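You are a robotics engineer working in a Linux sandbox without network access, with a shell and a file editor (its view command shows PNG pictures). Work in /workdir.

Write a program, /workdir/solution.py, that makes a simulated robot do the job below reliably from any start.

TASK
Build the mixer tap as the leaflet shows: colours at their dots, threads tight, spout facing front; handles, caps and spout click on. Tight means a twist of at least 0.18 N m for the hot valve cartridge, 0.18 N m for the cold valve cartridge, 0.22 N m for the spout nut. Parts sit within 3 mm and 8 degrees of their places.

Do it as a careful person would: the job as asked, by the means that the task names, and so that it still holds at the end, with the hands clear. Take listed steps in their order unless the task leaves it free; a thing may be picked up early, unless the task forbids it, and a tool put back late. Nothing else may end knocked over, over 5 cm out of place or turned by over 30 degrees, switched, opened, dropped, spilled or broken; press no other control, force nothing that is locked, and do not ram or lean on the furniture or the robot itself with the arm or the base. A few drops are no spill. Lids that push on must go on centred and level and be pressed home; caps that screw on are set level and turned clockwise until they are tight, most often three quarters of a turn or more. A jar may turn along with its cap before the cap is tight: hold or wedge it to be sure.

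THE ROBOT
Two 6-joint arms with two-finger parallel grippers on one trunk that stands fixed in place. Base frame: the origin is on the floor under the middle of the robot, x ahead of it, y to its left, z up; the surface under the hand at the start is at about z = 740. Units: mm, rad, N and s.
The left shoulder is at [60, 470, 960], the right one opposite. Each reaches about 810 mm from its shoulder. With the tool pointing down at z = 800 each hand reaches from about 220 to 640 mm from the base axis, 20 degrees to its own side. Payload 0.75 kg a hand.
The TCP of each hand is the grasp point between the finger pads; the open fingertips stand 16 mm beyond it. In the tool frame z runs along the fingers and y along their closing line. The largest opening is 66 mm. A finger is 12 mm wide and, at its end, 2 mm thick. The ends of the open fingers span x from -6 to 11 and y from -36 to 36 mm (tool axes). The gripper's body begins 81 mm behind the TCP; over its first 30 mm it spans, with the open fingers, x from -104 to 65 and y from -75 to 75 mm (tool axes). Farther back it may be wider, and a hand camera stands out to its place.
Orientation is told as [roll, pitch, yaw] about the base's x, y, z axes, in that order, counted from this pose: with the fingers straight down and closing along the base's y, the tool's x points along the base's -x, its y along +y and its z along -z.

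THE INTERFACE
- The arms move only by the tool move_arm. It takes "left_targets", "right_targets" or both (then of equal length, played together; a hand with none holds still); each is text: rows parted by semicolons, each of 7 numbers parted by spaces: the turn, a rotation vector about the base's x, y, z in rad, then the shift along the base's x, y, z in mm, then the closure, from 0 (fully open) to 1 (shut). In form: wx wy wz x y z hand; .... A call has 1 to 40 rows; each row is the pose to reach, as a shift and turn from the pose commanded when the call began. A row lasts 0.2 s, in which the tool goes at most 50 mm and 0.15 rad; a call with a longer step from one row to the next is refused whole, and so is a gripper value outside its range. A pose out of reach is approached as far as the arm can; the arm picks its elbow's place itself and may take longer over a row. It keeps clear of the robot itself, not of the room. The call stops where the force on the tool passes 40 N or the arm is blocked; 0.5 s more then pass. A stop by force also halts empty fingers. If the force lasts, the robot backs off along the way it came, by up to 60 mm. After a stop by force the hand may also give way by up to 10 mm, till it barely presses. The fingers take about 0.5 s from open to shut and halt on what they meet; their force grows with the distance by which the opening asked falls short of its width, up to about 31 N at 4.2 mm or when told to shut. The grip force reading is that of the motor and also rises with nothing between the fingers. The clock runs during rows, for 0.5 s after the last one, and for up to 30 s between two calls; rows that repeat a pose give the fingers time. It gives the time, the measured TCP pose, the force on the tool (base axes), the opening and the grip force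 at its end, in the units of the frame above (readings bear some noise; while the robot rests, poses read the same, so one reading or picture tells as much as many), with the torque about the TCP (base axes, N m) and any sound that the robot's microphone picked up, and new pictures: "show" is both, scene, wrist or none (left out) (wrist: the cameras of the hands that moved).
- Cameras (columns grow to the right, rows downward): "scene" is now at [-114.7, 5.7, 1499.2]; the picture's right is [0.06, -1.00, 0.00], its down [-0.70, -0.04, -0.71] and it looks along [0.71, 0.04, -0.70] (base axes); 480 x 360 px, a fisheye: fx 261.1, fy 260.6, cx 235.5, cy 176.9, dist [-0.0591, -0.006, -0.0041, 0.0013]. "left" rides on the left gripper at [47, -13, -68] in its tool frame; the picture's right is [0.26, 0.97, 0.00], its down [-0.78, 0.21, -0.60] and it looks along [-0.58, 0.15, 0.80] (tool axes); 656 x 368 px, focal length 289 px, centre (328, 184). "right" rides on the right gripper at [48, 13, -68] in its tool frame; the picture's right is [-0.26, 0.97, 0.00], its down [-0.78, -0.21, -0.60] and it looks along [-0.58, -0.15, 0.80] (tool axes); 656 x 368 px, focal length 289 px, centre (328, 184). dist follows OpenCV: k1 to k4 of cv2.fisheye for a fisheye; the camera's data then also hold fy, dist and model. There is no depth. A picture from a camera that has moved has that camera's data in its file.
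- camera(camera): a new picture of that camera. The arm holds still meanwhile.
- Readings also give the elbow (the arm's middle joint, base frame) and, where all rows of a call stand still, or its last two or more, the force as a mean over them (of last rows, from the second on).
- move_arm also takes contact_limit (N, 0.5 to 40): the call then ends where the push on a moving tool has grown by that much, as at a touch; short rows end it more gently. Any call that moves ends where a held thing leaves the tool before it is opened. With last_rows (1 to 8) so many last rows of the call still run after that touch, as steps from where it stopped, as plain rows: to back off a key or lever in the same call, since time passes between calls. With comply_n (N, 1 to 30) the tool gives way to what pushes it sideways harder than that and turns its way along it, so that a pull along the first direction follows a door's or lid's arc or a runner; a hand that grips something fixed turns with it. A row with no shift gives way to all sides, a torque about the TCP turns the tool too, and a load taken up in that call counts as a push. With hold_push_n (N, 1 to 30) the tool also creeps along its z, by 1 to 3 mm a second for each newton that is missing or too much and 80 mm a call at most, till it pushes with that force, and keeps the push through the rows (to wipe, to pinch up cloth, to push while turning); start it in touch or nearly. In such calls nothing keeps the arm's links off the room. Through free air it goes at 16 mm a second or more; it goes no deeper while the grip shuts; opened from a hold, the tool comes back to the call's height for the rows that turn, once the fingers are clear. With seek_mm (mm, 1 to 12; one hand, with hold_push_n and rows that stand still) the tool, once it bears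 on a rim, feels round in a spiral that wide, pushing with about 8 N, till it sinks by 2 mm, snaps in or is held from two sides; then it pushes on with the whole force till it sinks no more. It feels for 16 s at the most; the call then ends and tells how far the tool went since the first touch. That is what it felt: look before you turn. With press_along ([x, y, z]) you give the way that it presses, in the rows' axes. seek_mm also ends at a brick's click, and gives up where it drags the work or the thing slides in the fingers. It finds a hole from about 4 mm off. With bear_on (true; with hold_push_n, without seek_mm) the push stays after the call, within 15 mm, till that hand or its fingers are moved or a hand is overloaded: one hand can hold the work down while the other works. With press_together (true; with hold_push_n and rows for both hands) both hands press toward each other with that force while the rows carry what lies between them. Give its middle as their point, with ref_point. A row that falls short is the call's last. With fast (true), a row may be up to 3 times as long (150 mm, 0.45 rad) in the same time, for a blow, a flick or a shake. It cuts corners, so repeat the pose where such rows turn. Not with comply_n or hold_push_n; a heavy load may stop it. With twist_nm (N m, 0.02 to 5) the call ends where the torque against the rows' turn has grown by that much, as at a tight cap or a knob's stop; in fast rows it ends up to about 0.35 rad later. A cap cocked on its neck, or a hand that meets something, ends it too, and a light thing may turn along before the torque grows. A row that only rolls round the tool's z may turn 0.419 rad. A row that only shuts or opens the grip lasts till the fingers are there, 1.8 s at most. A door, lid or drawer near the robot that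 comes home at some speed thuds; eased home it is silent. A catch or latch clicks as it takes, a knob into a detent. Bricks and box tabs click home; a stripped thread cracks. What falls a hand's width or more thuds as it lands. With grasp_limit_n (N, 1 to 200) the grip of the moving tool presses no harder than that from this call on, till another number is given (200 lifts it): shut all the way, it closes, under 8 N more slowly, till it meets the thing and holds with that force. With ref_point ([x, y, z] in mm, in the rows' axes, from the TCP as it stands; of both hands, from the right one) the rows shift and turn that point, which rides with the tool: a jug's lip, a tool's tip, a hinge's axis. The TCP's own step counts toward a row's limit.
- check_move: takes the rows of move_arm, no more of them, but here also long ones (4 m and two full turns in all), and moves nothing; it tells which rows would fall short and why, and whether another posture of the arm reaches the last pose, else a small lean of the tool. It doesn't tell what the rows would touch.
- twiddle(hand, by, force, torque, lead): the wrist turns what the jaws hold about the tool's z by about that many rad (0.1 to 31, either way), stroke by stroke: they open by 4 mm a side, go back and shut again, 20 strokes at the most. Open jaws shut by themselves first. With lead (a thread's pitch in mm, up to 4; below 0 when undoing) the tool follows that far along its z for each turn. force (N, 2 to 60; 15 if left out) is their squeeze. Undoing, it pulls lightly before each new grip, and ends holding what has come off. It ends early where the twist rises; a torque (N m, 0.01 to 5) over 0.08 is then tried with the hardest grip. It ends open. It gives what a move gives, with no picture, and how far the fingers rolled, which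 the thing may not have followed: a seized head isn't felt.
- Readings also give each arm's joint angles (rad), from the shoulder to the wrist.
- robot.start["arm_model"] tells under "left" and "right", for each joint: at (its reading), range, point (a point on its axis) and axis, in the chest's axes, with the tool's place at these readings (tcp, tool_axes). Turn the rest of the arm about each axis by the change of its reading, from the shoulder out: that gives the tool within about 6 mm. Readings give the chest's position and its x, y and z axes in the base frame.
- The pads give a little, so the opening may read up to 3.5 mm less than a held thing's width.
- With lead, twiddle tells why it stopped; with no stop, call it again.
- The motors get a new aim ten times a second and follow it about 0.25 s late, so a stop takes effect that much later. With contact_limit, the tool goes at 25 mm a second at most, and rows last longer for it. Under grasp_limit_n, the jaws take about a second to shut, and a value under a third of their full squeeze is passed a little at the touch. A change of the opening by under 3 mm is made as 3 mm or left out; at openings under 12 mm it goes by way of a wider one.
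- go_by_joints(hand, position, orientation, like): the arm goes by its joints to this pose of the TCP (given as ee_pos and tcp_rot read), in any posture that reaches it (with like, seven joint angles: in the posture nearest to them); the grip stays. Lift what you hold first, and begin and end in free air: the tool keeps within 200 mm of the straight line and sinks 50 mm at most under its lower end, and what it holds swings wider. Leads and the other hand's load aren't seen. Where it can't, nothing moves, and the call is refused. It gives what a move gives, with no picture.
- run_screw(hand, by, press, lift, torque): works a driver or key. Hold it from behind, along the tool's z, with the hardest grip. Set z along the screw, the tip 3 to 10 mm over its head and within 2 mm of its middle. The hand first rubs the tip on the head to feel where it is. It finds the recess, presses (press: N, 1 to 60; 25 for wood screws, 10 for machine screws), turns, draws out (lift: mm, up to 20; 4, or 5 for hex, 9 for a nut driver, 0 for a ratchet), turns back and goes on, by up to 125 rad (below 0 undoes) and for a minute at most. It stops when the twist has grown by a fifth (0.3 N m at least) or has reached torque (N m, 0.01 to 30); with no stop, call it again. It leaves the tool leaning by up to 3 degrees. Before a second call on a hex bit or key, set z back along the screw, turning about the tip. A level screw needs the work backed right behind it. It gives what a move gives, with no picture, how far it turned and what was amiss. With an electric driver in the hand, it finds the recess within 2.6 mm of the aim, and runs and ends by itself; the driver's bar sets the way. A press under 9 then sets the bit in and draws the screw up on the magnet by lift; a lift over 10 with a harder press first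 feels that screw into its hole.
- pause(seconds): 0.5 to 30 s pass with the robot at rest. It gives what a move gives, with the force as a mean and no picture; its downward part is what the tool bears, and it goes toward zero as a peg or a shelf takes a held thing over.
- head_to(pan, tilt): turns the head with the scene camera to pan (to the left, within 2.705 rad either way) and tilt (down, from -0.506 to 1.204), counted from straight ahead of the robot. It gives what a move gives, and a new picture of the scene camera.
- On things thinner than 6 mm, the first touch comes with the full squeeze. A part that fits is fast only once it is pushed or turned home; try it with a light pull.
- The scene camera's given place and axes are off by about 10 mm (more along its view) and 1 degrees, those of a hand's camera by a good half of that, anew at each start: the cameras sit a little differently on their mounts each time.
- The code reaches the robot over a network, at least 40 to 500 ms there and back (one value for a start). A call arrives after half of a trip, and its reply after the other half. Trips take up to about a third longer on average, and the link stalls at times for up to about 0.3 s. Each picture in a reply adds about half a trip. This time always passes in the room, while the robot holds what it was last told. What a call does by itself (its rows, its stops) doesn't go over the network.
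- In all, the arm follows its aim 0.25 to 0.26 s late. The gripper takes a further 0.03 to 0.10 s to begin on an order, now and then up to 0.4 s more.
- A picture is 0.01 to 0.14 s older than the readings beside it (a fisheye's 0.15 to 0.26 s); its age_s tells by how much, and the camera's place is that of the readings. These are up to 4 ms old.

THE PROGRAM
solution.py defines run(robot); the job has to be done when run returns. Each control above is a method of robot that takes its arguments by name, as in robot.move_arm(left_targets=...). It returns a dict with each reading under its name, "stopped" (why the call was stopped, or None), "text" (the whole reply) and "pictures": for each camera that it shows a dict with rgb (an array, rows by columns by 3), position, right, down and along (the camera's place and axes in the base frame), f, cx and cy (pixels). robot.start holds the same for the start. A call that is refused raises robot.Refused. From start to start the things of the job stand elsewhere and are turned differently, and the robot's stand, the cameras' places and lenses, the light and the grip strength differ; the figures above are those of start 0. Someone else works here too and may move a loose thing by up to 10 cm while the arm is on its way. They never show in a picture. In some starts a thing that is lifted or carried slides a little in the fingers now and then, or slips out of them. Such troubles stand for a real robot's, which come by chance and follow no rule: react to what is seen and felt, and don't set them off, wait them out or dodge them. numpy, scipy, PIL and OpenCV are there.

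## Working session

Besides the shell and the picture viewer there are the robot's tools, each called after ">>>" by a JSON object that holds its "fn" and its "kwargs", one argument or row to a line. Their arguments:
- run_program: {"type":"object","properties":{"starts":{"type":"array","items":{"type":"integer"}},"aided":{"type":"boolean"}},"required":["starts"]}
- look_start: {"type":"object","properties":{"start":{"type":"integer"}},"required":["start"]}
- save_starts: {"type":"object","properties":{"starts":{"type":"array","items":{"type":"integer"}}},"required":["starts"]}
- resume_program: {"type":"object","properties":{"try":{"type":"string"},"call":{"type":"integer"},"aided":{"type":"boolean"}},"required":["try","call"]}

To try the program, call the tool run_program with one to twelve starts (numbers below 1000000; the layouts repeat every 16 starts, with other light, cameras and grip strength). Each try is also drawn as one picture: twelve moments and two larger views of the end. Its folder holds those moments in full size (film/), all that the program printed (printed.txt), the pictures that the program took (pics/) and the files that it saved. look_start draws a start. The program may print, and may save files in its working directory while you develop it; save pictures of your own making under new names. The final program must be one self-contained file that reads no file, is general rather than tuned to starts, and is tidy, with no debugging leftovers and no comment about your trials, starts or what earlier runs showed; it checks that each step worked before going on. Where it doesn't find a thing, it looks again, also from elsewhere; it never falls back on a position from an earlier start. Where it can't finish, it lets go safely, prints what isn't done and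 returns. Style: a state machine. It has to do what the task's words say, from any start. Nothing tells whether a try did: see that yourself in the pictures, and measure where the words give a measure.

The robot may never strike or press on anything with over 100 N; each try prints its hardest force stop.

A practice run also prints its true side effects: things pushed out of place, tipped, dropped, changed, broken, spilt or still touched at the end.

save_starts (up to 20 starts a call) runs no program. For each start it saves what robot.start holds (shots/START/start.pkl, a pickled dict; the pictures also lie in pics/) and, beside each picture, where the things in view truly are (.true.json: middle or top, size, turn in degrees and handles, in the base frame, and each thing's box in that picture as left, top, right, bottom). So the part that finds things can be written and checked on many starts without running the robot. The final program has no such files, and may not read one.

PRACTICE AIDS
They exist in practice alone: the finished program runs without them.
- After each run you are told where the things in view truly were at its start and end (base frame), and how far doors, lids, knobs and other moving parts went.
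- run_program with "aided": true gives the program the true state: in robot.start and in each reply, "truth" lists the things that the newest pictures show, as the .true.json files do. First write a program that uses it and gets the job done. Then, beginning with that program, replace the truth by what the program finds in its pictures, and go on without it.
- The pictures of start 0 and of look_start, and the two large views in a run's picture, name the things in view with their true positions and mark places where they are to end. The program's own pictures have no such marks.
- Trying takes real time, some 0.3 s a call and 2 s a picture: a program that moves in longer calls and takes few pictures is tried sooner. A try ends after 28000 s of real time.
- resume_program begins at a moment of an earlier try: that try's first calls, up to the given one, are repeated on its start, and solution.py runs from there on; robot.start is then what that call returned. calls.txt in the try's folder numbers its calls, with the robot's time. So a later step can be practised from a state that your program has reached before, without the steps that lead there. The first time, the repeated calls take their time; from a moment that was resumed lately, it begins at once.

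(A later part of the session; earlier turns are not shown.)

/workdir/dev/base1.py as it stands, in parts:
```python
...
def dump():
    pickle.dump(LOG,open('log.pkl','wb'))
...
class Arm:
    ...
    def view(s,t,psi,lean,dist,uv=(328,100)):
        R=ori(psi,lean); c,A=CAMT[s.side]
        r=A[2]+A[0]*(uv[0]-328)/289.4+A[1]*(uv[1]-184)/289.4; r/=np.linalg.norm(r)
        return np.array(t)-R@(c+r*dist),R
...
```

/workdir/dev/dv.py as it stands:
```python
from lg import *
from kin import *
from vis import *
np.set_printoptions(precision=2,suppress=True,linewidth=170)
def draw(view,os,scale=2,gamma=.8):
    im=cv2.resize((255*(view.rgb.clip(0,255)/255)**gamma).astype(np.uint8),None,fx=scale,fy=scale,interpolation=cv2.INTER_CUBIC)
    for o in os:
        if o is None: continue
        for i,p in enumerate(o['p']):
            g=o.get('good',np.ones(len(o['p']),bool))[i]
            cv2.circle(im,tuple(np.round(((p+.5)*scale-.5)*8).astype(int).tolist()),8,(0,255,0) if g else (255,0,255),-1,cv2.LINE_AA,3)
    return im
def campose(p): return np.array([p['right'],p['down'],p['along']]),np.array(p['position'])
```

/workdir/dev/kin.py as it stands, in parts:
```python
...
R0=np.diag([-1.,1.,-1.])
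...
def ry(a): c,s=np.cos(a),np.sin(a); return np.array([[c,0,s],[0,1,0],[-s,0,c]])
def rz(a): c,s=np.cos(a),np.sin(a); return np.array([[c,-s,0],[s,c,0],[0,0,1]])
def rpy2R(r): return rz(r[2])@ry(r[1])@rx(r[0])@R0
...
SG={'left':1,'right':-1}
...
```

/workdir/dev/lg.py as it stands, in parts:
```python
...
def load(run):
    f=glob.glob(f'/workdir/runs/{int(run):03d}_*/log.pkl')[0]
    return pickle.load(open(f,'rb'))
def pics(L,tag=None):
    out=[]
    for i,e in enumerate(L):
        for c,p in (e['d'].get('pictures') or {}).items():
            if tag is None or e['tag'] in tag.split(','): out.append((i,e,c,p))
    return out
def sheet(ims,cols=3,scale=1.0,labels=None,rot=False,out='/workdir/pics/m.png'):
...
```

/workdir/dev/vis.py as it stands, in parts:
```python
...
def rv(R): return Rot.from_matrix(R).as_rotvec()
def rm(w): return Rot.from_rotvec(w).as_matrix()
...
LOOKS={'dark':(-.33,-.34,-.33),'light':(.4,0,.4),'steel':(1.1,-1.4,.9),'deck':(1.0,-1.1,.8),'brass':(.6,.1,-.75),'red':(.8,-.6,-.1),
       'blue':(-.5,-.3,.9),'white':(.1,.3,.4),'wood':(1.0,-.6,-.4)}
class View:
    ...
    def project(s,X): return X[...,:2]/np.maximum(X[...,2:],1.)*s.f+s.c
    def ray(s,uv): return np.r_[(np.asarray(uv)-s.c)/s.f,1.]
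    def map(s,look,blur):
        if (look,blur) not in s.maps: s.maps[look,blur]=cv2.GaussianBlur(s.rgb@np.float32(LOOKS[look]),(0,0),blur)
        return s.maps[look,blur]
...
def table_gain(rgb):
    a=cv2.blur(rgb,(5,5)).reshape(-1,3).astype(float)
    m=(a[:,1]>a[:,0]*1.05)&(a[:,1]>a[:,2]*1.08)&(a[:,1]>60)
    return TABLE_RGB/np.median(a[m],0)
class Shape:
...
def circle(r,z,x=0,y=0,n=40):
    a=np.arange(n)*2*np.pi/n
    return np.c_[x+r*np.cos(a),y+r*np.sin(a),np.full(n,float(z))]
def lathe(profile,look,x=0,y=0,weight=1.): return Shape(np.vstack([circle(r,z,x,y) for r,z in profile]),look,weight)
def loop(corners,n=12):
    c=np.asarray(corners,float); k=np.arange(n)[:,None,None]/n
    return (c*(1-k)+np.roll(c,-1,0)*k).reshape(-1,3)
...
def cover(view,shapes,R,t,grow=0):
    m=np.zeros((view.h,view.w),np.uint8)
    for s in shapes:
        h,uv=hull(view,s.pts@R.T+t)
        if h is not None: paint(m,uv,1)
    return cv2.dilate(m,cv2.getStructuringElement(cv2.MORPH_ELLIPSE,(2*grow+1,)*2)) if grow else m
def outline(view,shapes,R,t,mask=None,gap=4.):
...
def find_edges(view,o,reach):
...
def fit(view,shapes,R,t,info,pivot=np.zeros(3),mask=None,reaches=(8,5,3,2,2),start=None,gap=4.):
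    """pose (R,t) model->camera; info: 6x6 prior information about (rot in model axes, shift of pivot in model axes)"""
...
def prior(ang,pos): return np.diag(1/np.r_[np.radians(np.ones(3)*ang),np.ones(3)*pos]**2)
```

```bash
cd /workdir/dev; cat >> dv.py <<'E'
def bundle(par,free,obs,poses,pri,reaches=(10,6,4,3,2,2),psig=None,verbose=True):
    """obs: list of (view,pose key,fn(par)->shapes,maskfn(par,R,t) or None); poses key->(R,t); pri key->(R0,t0,info)"""
    par=dict(par);poses=dict(poses);keys=list(poses);p0=dict(par);nf=len(free)
    for reach in reaches:
        O=[]
        for v,key,fn,mf in obs:
            R,t=poses[key];o=outline(v,fn(par),R,t,mf(par,R,t) if mf else None)
            if o is not None:
                d,g=find_edges(v,o,reach);o['q']=o['p']+d[:,None]*o['n'];o['w0']=o['w']*np.clip((g-2)/5,0,1);o['g']=g
            O.append(o)
        def pts(sh,o):
            off=np.cumsum([0]+[len(s.pts) for s in sh]);A=np.vstack([s.pts for s in sh])
            return A[off[o['k']]+o['a']]*(1-o['u'][:,None])+A[off[o['k']]+o['b']]*o['u'][:,None]
        for it in range(2):
            N=nf+6*len(keys);H=np.zeros((N,N));b=np.zeros(N);cache={};rs=[]
            for (v,key,fn,mf),o in zip(obs,O):
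                if o is None: continue
                if fn not in cache: cache[fn]=[fn(par)]+[fn({**par,f:par[f]+.01}) for f in free]
                R,t=poses[key];P=pts(cache[fn][0],o);X=P@R.T+t;r=((o['q']-v.project(X))*o['n']).sum(1)
                G=(np.c_[o['n'],-(o['n']*X[:,:2]).sum(1)/X[:,2]]*v.f/X[:,2:])@R
                J=np.zeros((len(r),N));k=nf+6*keys.index(key);J[:,k:k+6]=np.c_[np.cross(P,G),G]
                for j in range(nf): J[:,j]=(G*(pts(cache[fn][j+1],o)-P)).sum(1)/.01
                w=o['w0']/(1+(r/(.35*reach))**2)**2/.5**2;H+=(J.T*w)@J;b+=(J.T*w)@r;o['good']=(abs(r)<1)&(o['g']>3);o['r']=r;rs.append(r[o['w0']>.3])
            for j,f in enumerate(free): sg=(psig or {}).get(f,5);H[j,j]+=1/sg**2;b[j]-=(par[f]-p0[f])/sg**2
            for i,key in enumerate(keys):
                k=nf+6*i;R,t=poses[key];Ra,ta,info=pri[key];H[k:k+6,k:k+6]+=info;b[k:k+6]-=info@np.r_[rv(Ra.T@R),Ra.T@(t-ta)]
            x=np.linalg.solve(H,b)
            for j,f in enumerate(free): par[f]+=x[j]
            for i,key in enumerate(keys): k=nf+6*i;R,t=poses[key];poses[key]=(R@rm(x[k:k+3]),t+R@x[k+3:k+6])
        if verbose: print(reach,'med',np.median(np.abs(np.concatenate(rs))).round(3),end='; ')
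    C=np.sqrt(np.diag(np.linalg.inv(H)))
    if verbose: print('\n',', '.join(f'{f}={par[f]:.2f}({C[j]:.2f})' for j,f in enumerate(free)))
    return par,poses,O
def handeye(d,side,p):
    R,c=campose(p);Rt=rpy2R(d[side+'_tcp_rot']);R=Rot.from_matrix(R@Rt).as_matrix()
    return R,-R@Rt.T@(c-d[side+'_ee_pos'])
E
cat > t8.py <<'E'
from dv import *
from functools import partial
def fingers(w,p):
    out=[]
    for s in(1,-1):
        P=np.array([[p['x0'],0,16],[p['x1'],0,16],[p['x0'],p['t'],16],[p['x1'],p['t'],16],[p['xa'],0,-20],[p['xb'],0,-20],[p['xa2'],p['Ta'],-20],[p['xb2'],p['Tb'],-20]])
        P[:,1]=s*(P[:,1]+w/2+p['gap']); out.append(Shape(P,'dark'))
    return out
def mask(v,w,p,R,t):
    m=np.zeros((368,656),np.uint8)
    sh=[Shape([[x,s*(w/2+y),z] for x in(-25,25) for y in(-2,25) for z in(-17,-45)],'dark') for s in(1,-1)]
    return cover(v,sh,R,t,2)
par=dict(x0=-6,x1=6,t=2,xa=-16,xb=16,xa2=-16,xb2=16,Ta=13,Tb=13,gap=0)
L=load(5);obs=[];poses={};pri={}
for i in (3,4,5,6,10,11,12,13):
    side=L[i]['side'];p=L[i]['d']['pictures'][side]; v=View(p,table_gain(p['rgb']));w=L[i]['d'][side+'_width']
    poses[side]=handeye(L[i]['d'],side,p);pri[side]=poses[side]+(prior(1,6),)
    obs.append((v,side,partial(fingers,w),partial(mask,v,w)))
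par,poses,O=bundle(par,['x1','t','xa','xb','xa2','xb2','Ta','Tb','gap'],obs,poses,pri,(30,25,20,15,10,6,4,3,2,2))
for k,(R,t) in poses.items(): print(k,-R.T@t,np.degrees(rv(pri[k][0].T@R)))
sheet([draw(o[0],[oo],1) for o,oo in zip(obs,O)][::2]+[draw(o[0],[oo],1) for o,oo in zip(obs,O)][3::4],3,1)
E
python3 t8.py
```

```text
30 med 1.731; 25 med 0.489; 20 med 0.444; 15 med 0.443; 10 med 0.376; 6 med 0.336; 4 med 0.261; 3 med 0.227; 2 med 0.183; 2 med 0.179; 
 x1=4.14(0.08), t=1.42(0.15), xa=-11.46(0.39), xb=16.00(5.00), xa2=-16.00(5.00), xb2=13.06(0.54), Ta=13.00(5.00), Tb=13.41(1.32), gap=0.58(0.06)
left [ 40.41 -12.73 -60.64] [-1.7   0.26 -0.48]
right [ 44.06  11.11 -60.67] [1.54 0.38 0.69]
```

View /workdir/pics/m.png

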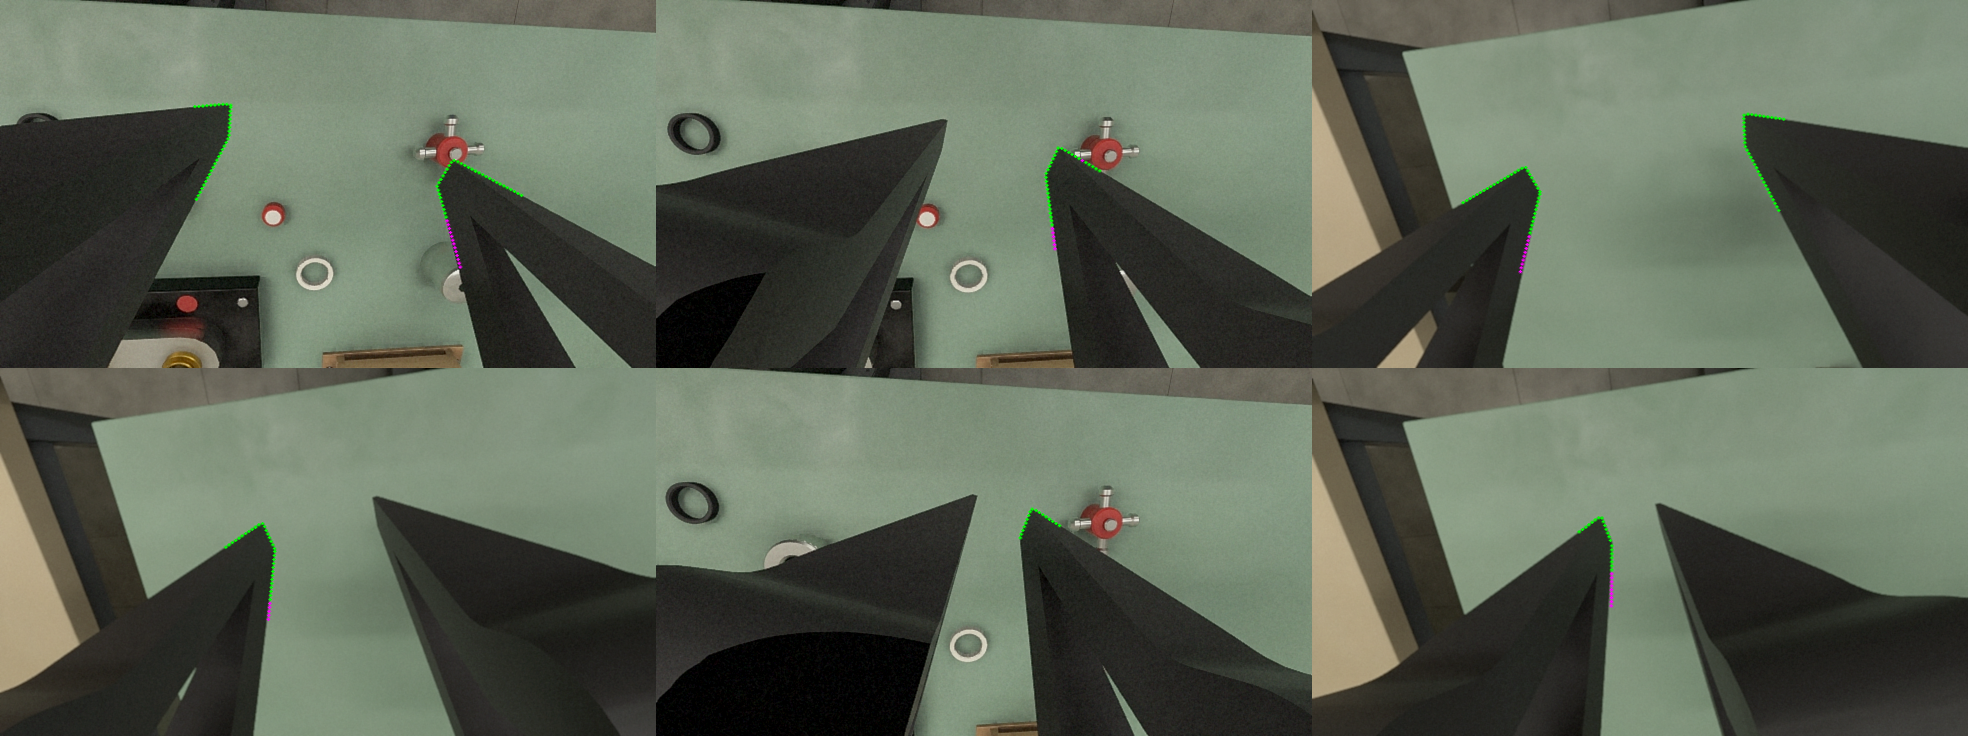

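```bash
cd /workdir/dev; cat > t8.py <<'E'
from dv import *
from functools import partial
def fingers(w,p):
    out=[]
    for s in(1,-1):
        z=p['z']
        P=np.array([[p['x0'],0,z],[p['x1'],0,z+p['dz']],[p['x0'],p['t'],z],[p['x1'],p['t'],z+p['dz']],[p['x0']-p['xa'],p['ya'],z-40],[p['x1']+p['xb'],p['yb'],z-40],[p['x1']+p['xb'],p['Tb'],z-40]])
        P[:,1]=s*(P[:,1]+w/2+p['gap']); out.append(Shape(P,'dark'))
    return out
def mask(v,w,p,R,t):
    sh=[Shape([[x,s*(w/2+y),p['z']-z] for x in(-18,22) for y in(-1,25) for z in(36,40)],'dark') for s in(1,-1)]
    return cover(v,sh,R,t,2)
par=dict(x0=-1,x1=9,t=1.5,xa=6,xb=9,ya=2,yb=2,Tb=14,gap=0.5,z=10,dz=0)
L=load(5);obs=[];poses={};pri={}
for i in (3,4,5,6,10,11,12,13):
    side=L[i]['side'];p=L[i]['d']['pictures'][side]; v=View(p,table_gain(p['rgb']));w=L[i]['d'][side+'_width']
    poses[side]=handeye(L[i]['d'],side,p);pri[side]=poses[side]+(prior(.4,4),)
    obs.append((v,side,partial(fingers,w),partial(mask,v,w)))
free=['x0','x1','t','xa','xb','ya','Tb','gap','z','dz']
par,poses,O=bundle(par,free,obs,poses,pri,(30,25,20,15,10,6,4,3,2,2))
for k,(R,t) in poses.items(): print(k,-R.T@t,np.degrees(rv(pri[k][0].T@R)))
f66=partial(fingers,66)
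for s in range(16):
    d=pickle.load(open(f'/workdir/shots/{s}/start.pkl','rb'))
    for side in SG:
        p=d['pictures'][side];v=View(p,table_gain(p['rgb']));R,t=handeye(d,side,p);pri[s,side]=(R,t,prior(.4,4))
        R,t,sh,n,H,o=fit(v,f66(par),R,t,prior(.4,4),mask=mask(v,66,par,R,t),reaches=(30,25,20,15,10,6,4,3,2,2))
        if sh>.8: poses[s,side]=(R,t);obs.append((v,(s,side),f66,partial(mask,v,66)))
        else: print('bad',s,side,sh)
par,poses,O=bundle(par,free,obs,poses,pri,(4,3,2,2,2,2))
E=np.array([np.r_[-R.T@t+pri[k][0].T@pri[k][1],np.degrees(rv(pri[k][0].T@R))] for k,(R,t) in poses.items()]);print(len(E),E.mean(0),E.std(0),np.abs(E).max(0))
sheet([draw(o[0],[oo],1) for o,oo in zip(obs,O)][0:12:2],3,.9)
E
python3 t8.py
```

```text
30 med 0.229; 25 med 0.153; 20 med 0.143; 15 med 0.133; 10 med 0.121; 6 med 0.117; 4 med 0.111; 3 med 0.105; 2 med 0.113; 2 med 0.108; 
 x0=0.09(2.21), x1=10.04(2.21), t=1.52(0.09), xa=13.70(0.31), xb=8.09(0.26), ya=3.68(0.10), Tb=19.15(0.28), gap=0.01(0.03), z=8.15(2.46), dz=0.10(0.16)
left [ 44.65 -15.49 -66.73] [-0.06 -0.29  0.26]
right [ 48.96  13.15 -66.69] [0.38 0.32 0.13]
bad 0 right 0.7966101694915254
bad 1 right 0.7417218543046358
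bad 2 left 0.7786259541984732
bad 2 right 0.7481481481481481
bad 7 right 0.6847826086956522
bad 9 right 0.71875
bad 11 left 0.7619047619047619
bad 11 right 0.5714285714285714
bad 13 right 0.7819548872180451
bad 15 left 0.7851239669421488
4 med 0.076; 3 med 0.07; 2 med 0.068; 2 med 0.069; 2 med 0.069; 2 med 0.07; 
 x0=-1.45(0.80), x1=8.44(0.80), t=1.60(0.06), xa=13.94(0.17), xb=8.12(0.12), ya=3.72(0.08), Tb=19.03(0.30), gap=-0.01(0.03), z=13.87(0.81), dz=0.05(0.08)
24 [ 0.05 -0.3  -0.17  0.05 -0.   -0.05] [5.46 2.64 5.76 0.21 0.2  0.28] [ 9.94  6.63 11.87  0.57  0.37  0.53]
```

View /workdir/pics/m.png

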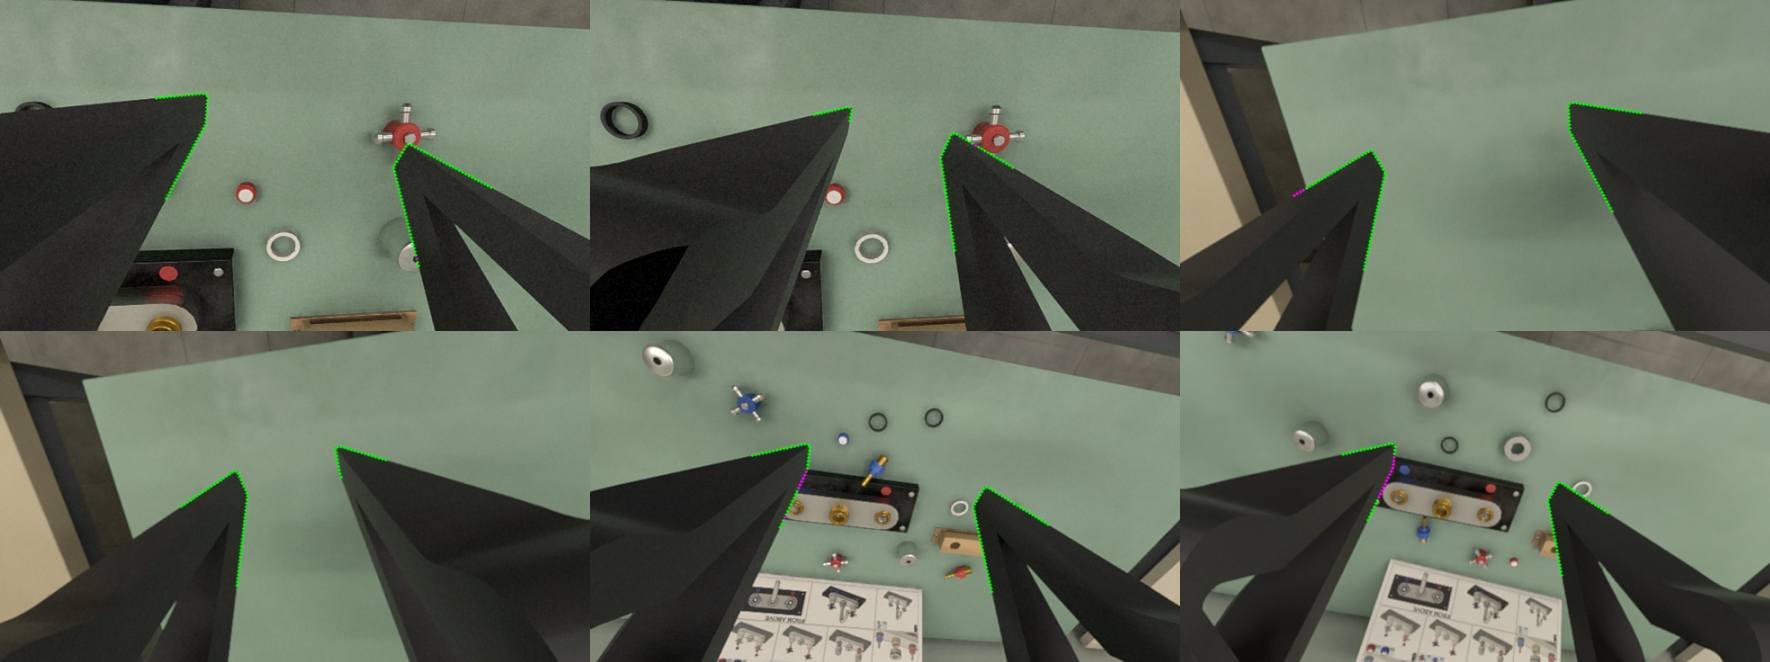

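```bash
cd /workdir/dev; cat > mod0.py <<'E'
from dv import *
def fingers(w,full=False):
    out=[]
    for s in(1,-1):
        k=1.5 if full else 1
        P=np.array([[-1.5,0,16],[8.4,0,16],[-1.5,1.6,16],[8.4,1.6,16],[-1.5-13.95*k,3.7*k,16-40*k],[8.4+8.1*k,3.7*k,16-40*k],[8.4+8.1*k,1.6+17.4*k,16-40*k]])
        P[:,1]=s*(P[:,1]+w/2); out.append(Shape(P,'dark'))
    return out
def roots(w): return [Shape([[x,s*(w/2+y),z] for x in(-18,22) for y in(-1,25) for z in(-20,-24)],'dark') for s in(1,-1)]
def calib(v,d,side):
    R,t=handeye(d,side,d['pictures'][side]);w=d[side+'_width']
    for reaches in((40,30,25,20,15,10),(6,4,3,2,2)):
        Rr,tt=(R,t) if reaches[0]==40 else (Rr,tt)
        Rr,tt,sh,n,H,o=fit(v,fingers(w),R,t,prior(.4,6),mask=cover(v,roots(w),Rr,tt,2),reaches=reaches,start=(Rr,tt))
    return Rr,tt,sh
def stadium(h,r,z,n=40):
    a=np.arange(n)*2*np.pi/n
    return np.c_[r*np.cos(a),r*np.sin(a)+h*np.sign(np.sin(a)+1e-9*np.cos(a)),np.full(n,z)]
def body(p):
    S=[Shape(np.vstack([loop([[p['px0'],-p['py'],z],[p['px1'],-p['py'],z],[p['px1'],p['py'],z],[p['px0'],p['py'],z]]) for z in(0,p['pz'])]),'dark')]
    for x in(p['sx0'],p['sx1']):
        for y in(-p['sy'],p['sy']): S.append(lathe([(p['sr'],p['sz'])],'light',x,y))
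    S+=[lathe([(p['dr'],p['dz'])],'red',p['dx'],p['dy']),lathe([(p['dr'],p['dz'])],'blue',p['dx'],-p['dy'])]
    a=np.arange(-4,5)*np.pi/8
    end=np.c_[p['kr']*np.sin(a),p['kh']+p['kr']*np.cos(a)]
    deck=np.vstack([end,-end])
    S.append(Shape(np.vstack([loop(np.c_[deck,np.full(len(deck),z)],8) for z in(p['pz'],p['kz'])]),'dark',0))
    S.append(Shape(loop(np.c_[deck,np.full(len(deck),p['kz'])],8),'deck'))
    for y in(-p['oy'],p['oy']):
        S+=[lathe([(p['fr'],p['kz']),(p['fr'],p['fz']-.7),(p['fr']-.7,p['fz'])],'brass',0,y),lathe([(p['cr'],p['fz']),(p['cr'],p['cz']-.6),(p['cr']-.6,p['cz'])],'brass',0,y)]
    S+=[lathe([(p['br'],p['kz']),(p['br'],p['bz']-.7),(p['br']-.7,p['bz'])],'brass'),lathe([(p['gr'],p['bz']),(p['gr'],p['gz']-.6),(p['gr']-.6,p['gz'])],'brass')]
    return S
def moved(S,R,t): return [Shape(s.pts@R.T+t,s.look,s.weight) for s in S]
E
cat > t9.py <<'E'
from mod0 import *
L=load(4);L5=load(5)
p=L5[3]['d']['pictures']['left'];gain=table_gain(p['rgb']);Rh,th,sh=calib(View(p,gain),L5[3]['d'],'left');print(sh,-Rh.T@th)
par=dict(px0=-51,px1=47,py=131,pz=19,sx0=-42,sx1=38,sy=121,sr=4.3,sz=21,dr=8.5,dz=19.3,dx=-42,dy=75,kr=27,kh=75,kz=38,oy=75,fr=16,fz=44,cr=11,cz=47,br=17,bz=55,gr=11.7,gz=57.5,bx=490,by=151,byaw=0,
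 s_ro=15,s_ri=11.7,s_h=6.5,g_ro=17,g_ri=12.7,g_h=6.5,c_r=9.5,c_h=11,c_w=6.2,c_s=8,c_t=7.5,n_r=20.5,n_h=21,n_i=10,u_r=17,u_h=37,u_i=4.7,u_z=39)
T=dict(seal=(604,140),seal2=(309,134),ring=(432,334),cap=(373,299),cap2=(369,101),nut=(353,205),shroud=(427,458),shroud2=(441,-91))
psig={}
for k,xy in T.items(): par[k+'x'],par[k+'y']=xy;psig[k+'x']=psig[k+'y']=.3
def parts(p):
    S=[]
    def at(k,sh): return moved(sh,np.eye(3),np.array([p[k+'x'],p[k+'y'],740]))
    for k in('seal','seal2'): S+=at(k,[lathe([(p['s_ro'],0),(p['s_ro'],p['s_h'])],'dark')])
    S+=at('ring',[lathe([(p['g_ro'],p['g_h'])],'white'),lathe([(p['g_ri'],p['g_h'])],'grey')])
    for k,c in(('cap','red'),('cap2','blue')): S+=at(k,[lathe([(p['c_r'],0),(p['c_r'],p['c_s']),(p['c_t'],p['c_h'])],c),lathe([(p['c_w'],p['c_h'])],'white')])
    S+=at('nut',[lathe([(p['n_r'],p['n_h'])],'steel'),lathe([(p['n_i'],p['n_h'])],'hole')])
    for k in('shroud','shroud2'): S+=at(k,[lathe([(p['u_r'],p['u_h'])],'steel'),lathe([(p['u_i'],p['u_z'])],'hole')])
    return S
LOOKS['grey']=(-.1,-.3,-.4);LOOKS['hole']=(-.5,0,-.5)
def scene(p): return parts(p)+moved(body(p),rz(p['byaw']/200),np.array([p['bx'],p['by'],740]))
I=pickle.load(open('init4.pkl','rb'));obs=[];poses={};pri={}
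P0=np.array([[447.7,76.1,763.2],[449.4,226.1,757.6],[447.6,30,764.4],[449.1,272.2,756.3],[528.7,29.2,765.1],[527.1,272.1,758.8]])
P1=np.array([[448,76,759.3],[448,226,759.3],[448,30,761],[448,272,761],[528,30,761],[528,272,761]])
Ra=Rot.align_vectors(P0-P0.mean(0),P1-P1.mean(0))[0].as_matrix();ta=P0.mean(0)-Ra@P1.mean(0)
def read(i):
    d=L[i]['d'];Rt=rpy2R(d['left_tcp_rot']);return Rt,np.array(d['left_ee_pos'])
def err(i,R,t):
    Rt,pt=read(i);Rw=R.T@Rh;pw=R.T@(th-t);return rv(Rt.T@Rw),pw-pt
V={}
for i,e,c,p in pics(L):
    if c=='left': V[i]=View(p,gain)
M=cover(V[2],fingers(66,True),Rh,th,4)
for i,(R,c) in I.items():
    R,t=R@Ra,R@(ta-c);poses[i]=(R,t);pri[i]=(R,t,prior(20,3000));obs.append((V[i],i,scene,lambda *a:M))
free=[k for k in par]
par,poses,O=bundle(par,free,obs,poses,pri,(8,8,6,5,4,3,2,2),psig)
for i in poses: a,b=err(i,*poses[i]);print(i,np.degrees(a),b)
pickle.dump((par,poses),open('ba1.pkl','wb'))
sheet([draw(o[0],[oo],2)[:440,300:1200] for o,oo in zip(obs,O)][1:9:2],2,1)
E
python3 t9.py
```

```text
0.9908256880733946 [ 43.05 -15.55 -58.85]
8 med 0.278; 8 med 0.147; 6 med 0.146; 5 med 0.147; 4 med 0.142; 3 med 0.14; 2 med 0.132; 2 med 0.127; 
 px0=-54.76(0.07), px1=49.33(0.08), py=134.53(0.17), pz=18.45(0.12), sx0=-42.01(0.08), sx1=37.07(0.10), sy=122.18(0.17), sr=4.38(0.03), sz=20.74(0.14), dr=8.21(0.03), dz=19.55(0.14), dx=-42.07(0.07), dy=76.16(0.12), kr=28.28(0.04), kh=76.52(0.10), kz=41.33(0.11), oy=76.08(0.09), fr=14.64(0.03), fz=46.50(0.12), cr=14.41(0.03), cz=43.60(0.20), br=16.76(0.03), bz=57.66(0.13), gr=11.70(5.00), gz=57.50(5.00), bx=489.93(0.16), by=150.05(0.17), byaw=0.19(0.17), s_ro=14.64(0.05), s_ri=11.70(5.00), s_h=5.89(0.15), g_ro=16.79(0.06), g_ri=12.41(0.07), g_h=6.22(0.27), c_r=9.34(0.10), c_h=10.48(0.19), c_w=6.39(0.10), c_s=8.09(0.46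), c_t=7.78(0.42), n_r=20.46(0.20), n_h=19.63(0.55), n_i=9.09(0.29), u_r=15.52(0.25), u_h=35.37(0.33), u_i=4.48(0.24), u_z=38.12(0.34), sealx=603.84(0.23), sealy=139.93(0.22), seal2x=308.77(0.21), seal2y=134.15(0.19), ringx=432.06(0.20), ringy=334.16(0.25), capx=373.00(0.21), capy=298.77(0.24), cap2x=369.21(0.18), cap2y=101.07(0.20), nutx=353.00(0.30), nuty=205.01(0.24), shroudx=427.00(0.30), shroudy=458.00(0.30), shroud2x=441.13(0.24), shroud2y=-91.09(0.29)
2 [-2.54  1.38  5.36] [ 1.81  1.35 -1.32]
3 [-2.9  -0.27  5.53] [ 1.39  0.95 -1.98]
4 [-2.54 -0.62  6.53] [ 1.93  0.32 -1.54]
5 [-1.61  2.35  5.73] [ 1.16  1.59 -1.96]
6 [-0.37  2.87  5.62] [ 1.03  1.32 -1.96]
7 [-0.75  1.3   7.73] [-0.62 -2.93 -3.44]
8 [-1.06 -1.47  7.36] [ 3.73 -3.56  1.11]
9 [1.39 1.86 7.28] [-4.47 -3.99 -4.77]
10 [-2.18  1.26  6.83] [ 0.39  0.15 -2.47]
13 [-1.94 -1.89  6.27] [ 2.22  0.4  -0.71]
```

View /workdir/pics/m.png

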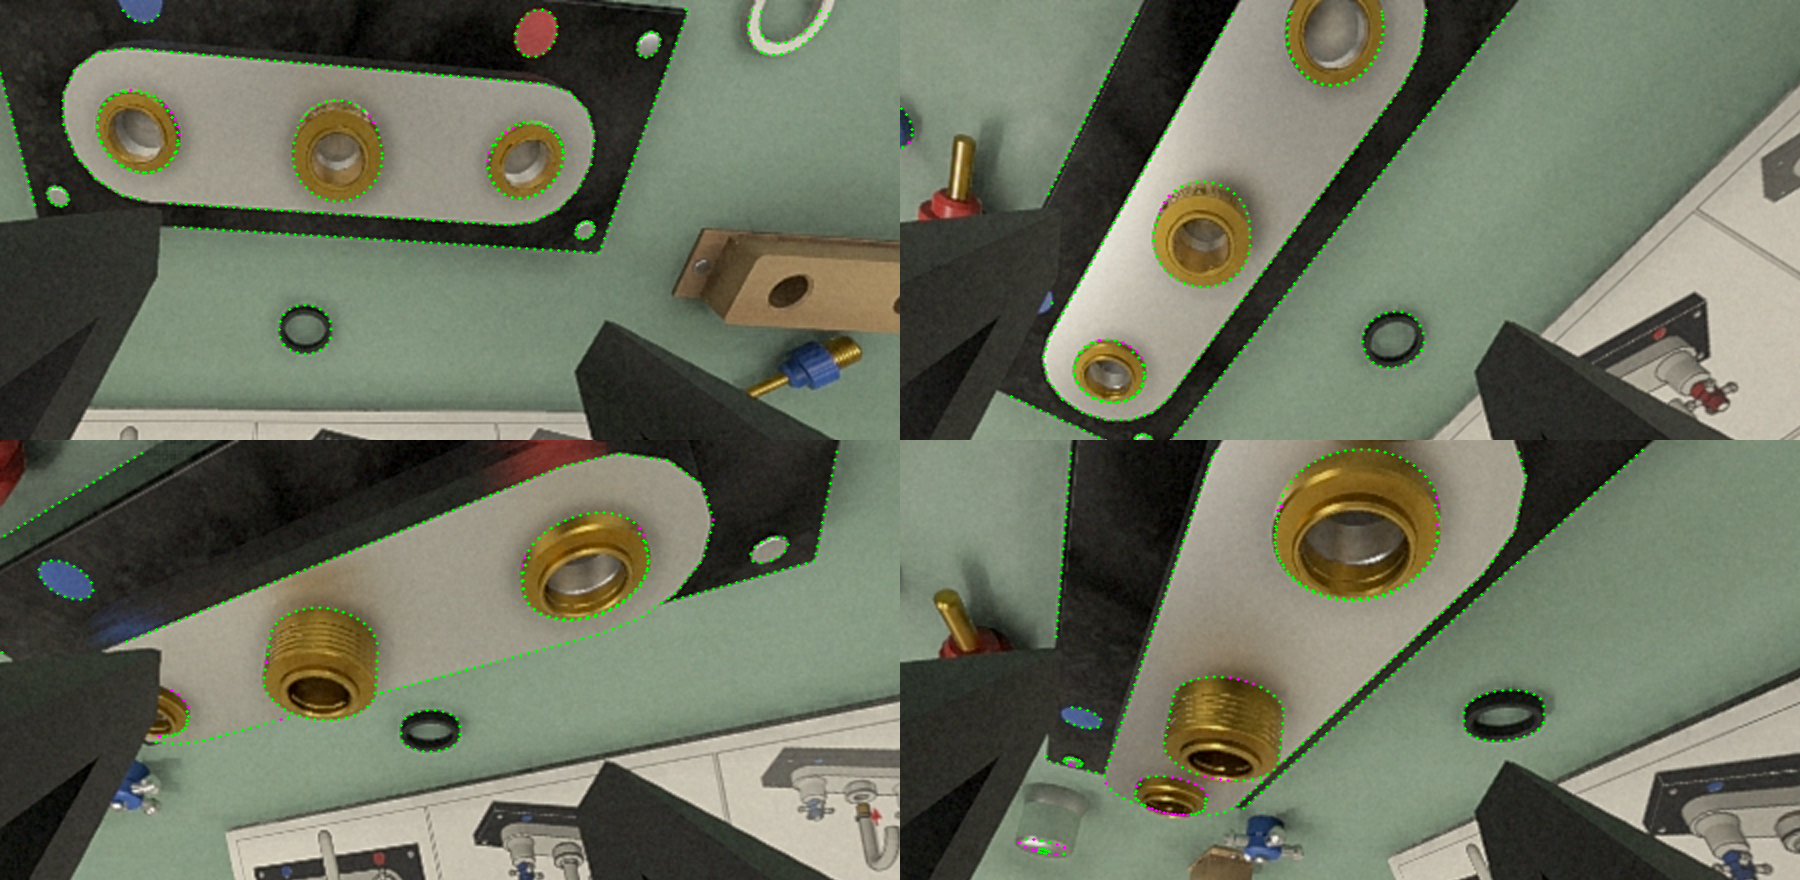

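```bash
cd /workdir/dev; cat >> vis.py <<'E'
def guesses(view,shapes,R,t,pivot,mask,shift,turns,scales,keep):
    o=outline(view,shapes,R,t,None,5.)
    if o is None: return []
    pick=np.linspace(0,len(o['p'])-1,min(len(o['p']),220)).astype(int)
    p,n,look,w=o['p'][pick],o['n'][pick],o['look'][pick],o['w'][pick]
    c=R@pivot+t; mid=view.project(c); steps=np.arange(-(shift//2)*2,shift+1,2)
    grads={}
    for name in set(look):
        m=view.map(name,1.6); g=np.dstack([cv2.Sobel(m,-1,1,0),cv2.Sobel(m,-1,0,1)])/-8
        if mask is not None: g[mask>0]=0
        g[[0,-1]]=g[:,[0,-1]]=0
        grads[name]=g/(np.linalg.norm(g,axis=2,keepdims=True)+3)
    found=[]
    for turn in np.radians(turns):
        A=np.array([[np.cos(turn),-np.sin(turn)],[np.sin(turn),np.cos(turn)]]); m=n@A.T
        for scale in scales:
            q=np.round(mid+scale*(p-mid)@A.T).astype(int); score=0
            for name,g in grads.items():
                i=look==name; G=g[(q[i,1,None]+steps).clip(0,view.h-1)[:,:,None],(q[i,0,None]+steps).clip(0,view.w-1)[:,None,:]]
                a=np.maximum(G[...,0]*m[i,0,None,None]+G[...,1]*m[i,1,None,None],0)
                score=score+np.tensordot(w[i],a**3,1)
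            y,x=np.unravel_index(score.argmax(),score.shape); found.append((score[y,x],turn,scale,steps[x],steps[y]))
    out=[];seen=[]
    for _,turn,scale,dx,dy in sorted(found,reverse=True):
        if any(np.hypot(dx-x,dy-y)<5 for x,y in seen): continue
        seen.append((dx,dy)); a=c/np.linalg.norm(c); b=view.ray(mid+[dx,dy]); b/=np.linalg.norm(b)
        Rn=rm(a*turn)@R; out.append((Rn,b*np.linalg.norm(c)/scale-Rn@pivot))
        if len(out)==keep: break
    return out
def locate(view,shapes,R,t,info,pivot=np.zeros(3),mask=None,shift=24,turns=(0,),scales=(.95,1,1.05),keep=2,reaches=(6,4,3,2,2)):
    best=(R,t,0,0,info,None)
    for start in guesses(view,shapes,R,t,pivot,mask,shift,turns,scales,keep):
        r=fit(view,shapes,R,t,info,pivot,mask,reaches,start)
        if r[3]>best[3]: best=r
    return best
E
cat >> mod0.py <<'E'
LOOKS['grey']=(-.1,-.3,-.4);LOOKS['hole']=(-.5,0,-.5);LOOKS['gap']=(.33,.34,.33);LOOKS['bore']=(-.5,-.2,.3)
def lens(r,z0,z1,n=40):
    return circle(r,z1)
def seal(p): return [lathe([(p['s_ro']-.5,0),(p['s_ro'],.5),(p['s_ro'],p['s_h']-.5),(p['s_ro']-.5,p['s_h'])],'dark')]
def ring(p): return [lathe([(p['g_ro'],p['g_h'])],'white'),lathe([(p['g_ri'],p['g_h'])],'grey')]
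def cap(p,c): return [lathe([(p['c_r'],0),(p['c_r'],p['c_s']),(p['c_t'],p['c_h'])],c),lathe([(p['c_w'],p['c_h']+.3)],'white')]
def nut(p): return [lathe([(p['n_r'],p['n_h'])],'steel'),lathe([(p['n_i'],p['n_z'])],'hole')]
def shroud(p): return [lathe([(p['u_r'],p['u_h'])],'steel'),lathe([(p['u_i'],p['u_z'])],'hole')]
def rod(r,x0,x1,z,a,look,weight=1.):
    P=np.vstack([circle(r,x0,n=16),circle(r,x1,n=16)])[:,[2,0,1]]+[0,0,z]
    return Shape(P@rz(a).T,look,weight)
def handle(p,c):
    S=[lathe([(p['h_r0'],0),(p['h_r0'],p['h_z0'])],c),lathe([(p['h_r'],p['h_z1']),(p['h_r'],p['h_z2']),(p['h_rt'],p['h_z3'])],c)]
    for k in range(4): S+=[rod(p['h_sr'],p['h_r'],p['h_l0'],p['h_sz'],k*np.pi/2,'steel',.3),rod(p['h_kr'],p['h_l0'],p['h_l1'],p['h_sz'],k*np.pi/2,'steel',.3)]
    return S+[lathe([(p['h_p'],p['h_z3']),(p['h_p'],p['h_top'])],'un'+c)]
LOOKS['unred']=tuple(-np.array(LOOKS['red']));LOOKS['unblue']=tuple(-np.array(LOOKS['blue']))
def cart(p,c):
    return [lathe([(p['v_t']-.8,0),(p['v_t'],.8),(p['v_t'],p['v_z0'])],'brass'),lathe([(p['v_r'],p['v_z0']),(p['v_r'],p['v_z1'])],c),lathe([(p['v_n'],p['v_z1']),(p['v_n'],p['v_z2']-1),(p['v_n']-1,p['v_z2'])],c),lathe([(p['v_s'],p['v_z2']),(p['v_s'],p['v_z3']-.6),(p['v_s']-.6,p['v_z3'])],'brass')]
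E
cat > t10.py <<'E'
from mod0 import *
L=load(4);L5=load(5)
p=L5[3]['d']['pictures']['left'];gain=table_gain(p['rgb']);Rh,th,sh=calib(View(p,gain),L5[3]['d'],'left')
par,poses=pickle.load(open('ba1.pkl','rb'))
par.update(cr=11,cz=49.5,gz=60.2,n_z=20,h_r0=10,h_z0=12,h_r=11,h_z1=13,h_z2=23,h_rt=10,h_z3=24.5,h_sr=3.3,h_kr=4.3,h_l0=21,h_l1=27,h_sz=18,h_p=4,h_top=29,hax=316,hay=438,haa=5,hbx=574,hby=-44,hba=0,
 v_t=8.5,v_z0=16,v_r=13.3,v_z1=32,v_n=8.5,v_z2=39,v_s=3.5,v_z3=62,vax=610,vay=436,vaa=-139,vaz=13.3,vab=0)
T=['seal','seal2','ring','cap','cap2','nut','shroud','shroud2','ha','hb','va']
psig={k+a:.3 for k in T for a in'xy'};psig.update(cr=.01,cz=.01,gr=.01,gz=.01,vaz=.3,vab=1,vaa=1)
def part(p,k):
    S={'se':seal,'ri':ring,'nu':nut,'sh':shroud,'ca':lambda p:cap(p,'red' if k=='cap' else 'blue'),'ha':lambda p:handle(p,'red'),'hb':lambda p:handle(p,'blue'),'va':lambda p:cart(p,'blue')}[k[:2]](p)
    if k=='va':
        R=rz(np.radians(p['vaa']))@ry(np.radians(90-p['vab']));return moved(S,R,np.array([p['vax'],p['vay'],740+p['vaz']])-R@[0,0,31])
    return moved(S,rz(np.radians(p.get(k+'a',0))),np.array([p[k+'x'],p[k+'y'],740]))
def bodyw(p): return moved(body(p),rz(p['byaw']/200),np.array([p['bx'],p['by'],740]))
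def scene(p): return sum([part(p,k) for k in T],[])+bodyw(p)
def read(i): d=L[i]['d'];return rpy2R(d['left_tcp_rot']),np.array(d['left_ee_pos'])
def err(i,R,t): Rt,pt=read(i);return rv(Rt.T@R.T@Rh),R.T@(th-t)-pt
def pred(i,a): Rt,pt=read(i);R=Rh@(Rt@rm(a)).T;return R,th-R@(pt+[1,0,-2])
V={i:View(p,gain) for i,e,c,p in pics(L) if c=='left'}
M=cover(V[2],fingers(66,True),Rh,th,4)
for a in (41+180,41,-41,-41-180):
    par['vaa']=a;R,t=pred(38,np.radians([-2,1,6.5]));r=locate(V[38],part(par,'va'),R,t,prior(3,8),np.array([610,436,753]),M,30);print(a,r[2],r[3])
    if r[2]>.5: break
obs=[];pri={}
for i in V:
    tag=L[i]['tag']
    if i not in poses:
        R,t=pred(i,np.radians([-2,1,6.5]));k={'handle':'ha','cart':'va','seal':'seal2'}.get(tag,tag)
        if tag=='block':continue
        S,pv=(bodyw(par),np.array([490,150,780])) if tag in('body','port') else (part(par,k),np.array([par[k+'x'],par[k+'y'],755]))
        R,t,sh,n,H,o=locate(V[i],S,R,t,prior(2,8),pv,M,30,(-3,0,3))
        print(i,tag,round(sh,2),end=';');poses[i]=(R,t)
    R,t=pred(i,np.radians([-2,1,6.5]));c=-R.T@t
    A=np.eye(6);A[3:,:3]=np.cross(np.eye(3),c).T
    pri[i]=(R,t,A.T@prior(2,8)@A);obs.append((V[i],i,scene,lambda *a:M))
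par,poses,O=bundle(par,[k for k in par if k!='s_ri'],obs,poses,pri,(5,4,3,3,2,2),psig)
for i in sorted(poses): a,b=err(i,*poses[i]);print(i,L[i]['tag'],np.degrees(a),b,np.degrees(np.delete(L[i]['d']['left_joint angles'],2)).round())
pickle.dump((par,poses),open('ba2.pkl','wb'))
sheet([draw(o[0],[oo],2)[60:360,500:820] for o,oo in zip(obs,O) if o[1]>19 and o[1] not in(21,24,27,30,33,36)],5,1.1)
E
python3 t10.py
```

```text
221 0.14545454545454545 16
41 0.19642857142857142 22
-41 0.2523364485981308 27
-221 0.23275862068965517 27
11 body 0.97;12 body 0.95;14 port 0.94;15 port 0.96;16 port 0.93;17 port 0.93;18 port 0.9;19 port 0.95;20 shroud 0.88;21 shroud 0.88;22 shroud 0.84;23 handle 0.36;24 handle 0.45;25 handle 0.38;26 cap 0.95;27 cap 1.0;28 cap 1.0;29 ring 1.0;30 ring 1.0;31 ring 1.0;32 nut 0.73;33 nut 0.9;34 nut 0.86;35 seal 1.0;36 seal 1.0;37 seal 1.0;38 cart 0.22;39 cart 0.29;5 med 0.224; 4 med 0.197; 3 med 0.182; 3 med 0.179; 2 med 0.168; 2 med 0.163; 
 px0=-54.47(0.04), px1=49.19(0.04), py=134.23(0.07), pz=18.43(0.04), sx0=-41.93(0.05), sx1=37.01(0.05), sy=121.84(0.07), sr=4.37(0.02), sz=20.69(0.04), dr=8.19(0.02), dz=19.45(0.04), dx=-41.94(0.04), dy=75.98(0.05), kr=28.16(0.02), kh=76.36(0.04), kz=41.22(0.02), oy=75.98(0.04), fr=14.45(0.02), fz=46.73(0.03), cr=11.00(0.01), cz=49.50(0.01), br=16.76(0.02), bz=57.54(0.03), gr=11.70(0.01), gz=60.20(0.01), bx=489.76(0.11), by=149.97(0.11), byaw=0.24(0.10), s_ro=14.80(0.02), s_h=6.46(0.06), g_ro=16.75(0.02), g_ri=12.44(0.02), g_h=5.75(0.05), c_r=9.38(0.03), c_h=10.51(0.05), c_w=6.29(0.02), c_s=8.41(0.12), c_t=8.04(0.07), n_r=20.55(0.02), n_h=20.44(0.06), n_i=9.64(0.02), u_r=15.87(0.07), u_h=35.45(0.12), u_i=4.33(0.03), u_z=37.15(0.12), sealx=603.00(0.13), sealy=140.02(0.14), seal2x=308.51(0.12), seal2y=133.99(0.13), ringx=431.90(0.12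), ringy=334.16(0.12), capx=373.10(0.11), capy=298.65(0.12), cap2x=369.36(0.12), cap2y=101.16(0.12), nutx=353.00(0.10), nuty=205.06(0.12), shroudx=427.76(0.21), shroudy=458.09(0.19), shroud2x=441.22(0.20), shroud2y=-91.24(0.26), n_z=18.90(0.08), h_r0=11.89(0.07), h_z0=14.84(0.70), h_r=12.14(0.07), h_z1=20.80(0.38), h_z2=20.56(0.26), h_rt=8.95(0.21), h_z3=24.51(0.13), h_sr=2.27(0.05), h_kr=3.01(0.08), h_l0=21.59(0.19), h_l1=24.93(0.11), h_sz=18.15(0.10), h_p=4.59(0.05), h_top=25.95(0.21), hax=315.81(0.18), hay=437.75(0.19), haa=4.91(0.20), hbx=574.28(0.18), hby=-43.80(0.18), hba=-0.80(0.31), v_t=5.01(0.19), v_z0=17.58(0.43), v_r=12.36(0.15), v_z1=33.02(0.45), v_n=7.52(0.38), v_z2=39.59(0.40), v_s=2.58(0.17), v_z3=61.41(0.39), vax=610.03(0.25), vay=436.29(0.24), vaa=-222.29(0.61), vaz=13.78(0.18), vab=0.24(0.55)
2 body [-2.43  1.46  5.36] [ 2.35  1.38 -2.  ] [36. 27. 62.  1. 91.  2.]
3 body [-2.91 -0.17  5.51] [ 1.7   0.79 -2.59] [38. 34. 60.  0. 87. 33.]
4 body [-2.55 -0.55  6.49] [ 2.11  0.21 -1.97] [41. 30. 79. -7. 64. 43.]
5 body [-1.55  2.32  5.76] [ 1.27  1.4  -2.91] [ 33.  34.  65.   1.  82. -32.]
6 body [-0.16  2.87  5.63] [ 1.35  1.09 -2.5 ] [ 32.  38.  60.   1.  82. -58.]
7 body [-0.77  1.3   7.69] [-0.44 -3.25 -3.89] [ 35.  13. 116.   2.  20.  -1.]
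8 body [-1.06 -1.45  7.34] [ 3.88 -3.63  0.85] [ 51.  24. 107. -49.  36.  89.]
9 body [1.43 1.82 7.29] [-4.45 -4.49 -5.26] [ 17.  26. 103.  48.  42. -92.]
10 body [-2.21  1.31  6.79] [ 0.38 -0.13 -2.88] [34. 37. 79.  1. 54. -1.]
11 body [-1.98 -0.68  7.09] [ 2.09 -1.21 -1.23] [ 41.  34.  88. -19.  45.  53.]
12 body [0.39 2.52 6.93] [-2.12 -1.31 -4.78] [ 26.  36.  83.  22.  52. -66.]
13 body [-2.01 -1.95  6.22] [ 2.27  0.47 -1.5 ] [ 42.  38.  69. -10.  70.  70.]
14 port [-1.86  1.15  7.1 ] [ 0.21 -0.49 -2.89] [27. 32. 89.  1. 48. -1.]
15 port [-1.32 -1.09  7.46] [ 3.57 -2.81  0.15] [ 39.  25. 108. -43.  32.  80.]
16 port [1.13 1.7  7.4 ] [-3.97 -4.56 -4.6 ] [ 14.  27. 105.  43.  38. -85.]
17 port [-2.3   1.37  6.39] [ 0.64  0.45 -3.09] [41. 51. 56.  1. 64. -1.]
18 port [-1.73 -1.03  7.18] [ 2.57 -2.54 -0.83] [ 50.  39.  83. -32.  40.  65.]
19 port [0.59 2.3  7.09] [-3.42 -2.01 -5.87] [ 31.  41.  79.  33.  46. -71.]
20 shroud [-2.58  0.86  6.46] [  5.05   0.39 -12.29] [  1.  18. 116.   1.  46.  -2.]
21 shroud [-2.78  2.11  6.22] [  1.59   2.83 -13.47] [ -4.  25. 103.   9.  64.  29.]
22 shroud [0.19 2.58 4.97] [  7.15 -14.21 -11.24] [-17.   5. 136.  43.  33. -94.]
23 handle [-3.56  0.59  7.5 ] [ 0.33 -2.3  -4.95] [  6.   3. 140.   1.  37.  -2.]
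24 handle [-4.02  2.11  6.47] [ 1.83  0.46 -7.57] [ -1.  10. 129.  10.  53.  25.]
25 handle [0.86 0.59 7.77] [-0.63 -8.52 -5.77] [ -23.   -9.  156.   47.   34. -110.]
26 cap [-1.81  1.47  7.24] [ 0.97  0.55 -1.52] [ 28.  18. 119.   1.  43.  -2.]
27 cap [-2.65  0.21  6.64] [ 0.22  1.88 -1.69] [ 23.  25. 106.  10.  61.  28.]
28 cap [1.63 1.34 7.48] [-3.4  -4.53 -2.56] [   9.    6.  138.   47.   31. -100.]
29 ring [-1.76  1.29  7.14] [ 0.59  0.2  -2.03] [ 19.  24. 110.   1.  46.  -2.]
30 ring [-2.9   2.27  7.24] [ 1.89  1.8  -2.12] [14. 31. 96.  9. 65. 30.]
31 ring [1.42 1.47 7.39] [-3.37 -5.36 -3.2 ] [  3.  12. 130.  44.  32. -94.]
32 nut [-2.25  2.84  6.63] [ 3.33 -1.15 -3.71] [ 41.  22. 110.   1.  47.  -2.]
33 nut [-2.89  0.17  6.33] [ 1.41  1.79 -1.9 ] [37. 30. 96.  9. 66. 30.]
34 nut [0.54 3.03 6.35] [-4.76 -6.74 -3.18] [ 25.  10. 131.  43.  33. -93.]
35 seal [-1.88  1.59  6.94] [ 2.35  1.11 -2.26] [ 53.  27. 104.   1.  49.  -1.]
36 seal [-2.9   0.18  6.32] [ 2.3   2.2  -2.38] [48. 34. 89.  9. 68. 30.]
37 seal [1.51 1.63 7.33] [-3.37 -1.73 -3.5 ] [ 38.  15. 126.  43.  32. -91.]
38 cart [-0.67 -0.51  5.31] [ 8.05 -4.16 -7.92] [ 3. 48. 61.  1. 71. -1.]
39 cart [-1.02  0.01  5.18] [ 11.11 -19.41 -11.08] [ -8.  32.  93.  30.  43. -71.]
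```

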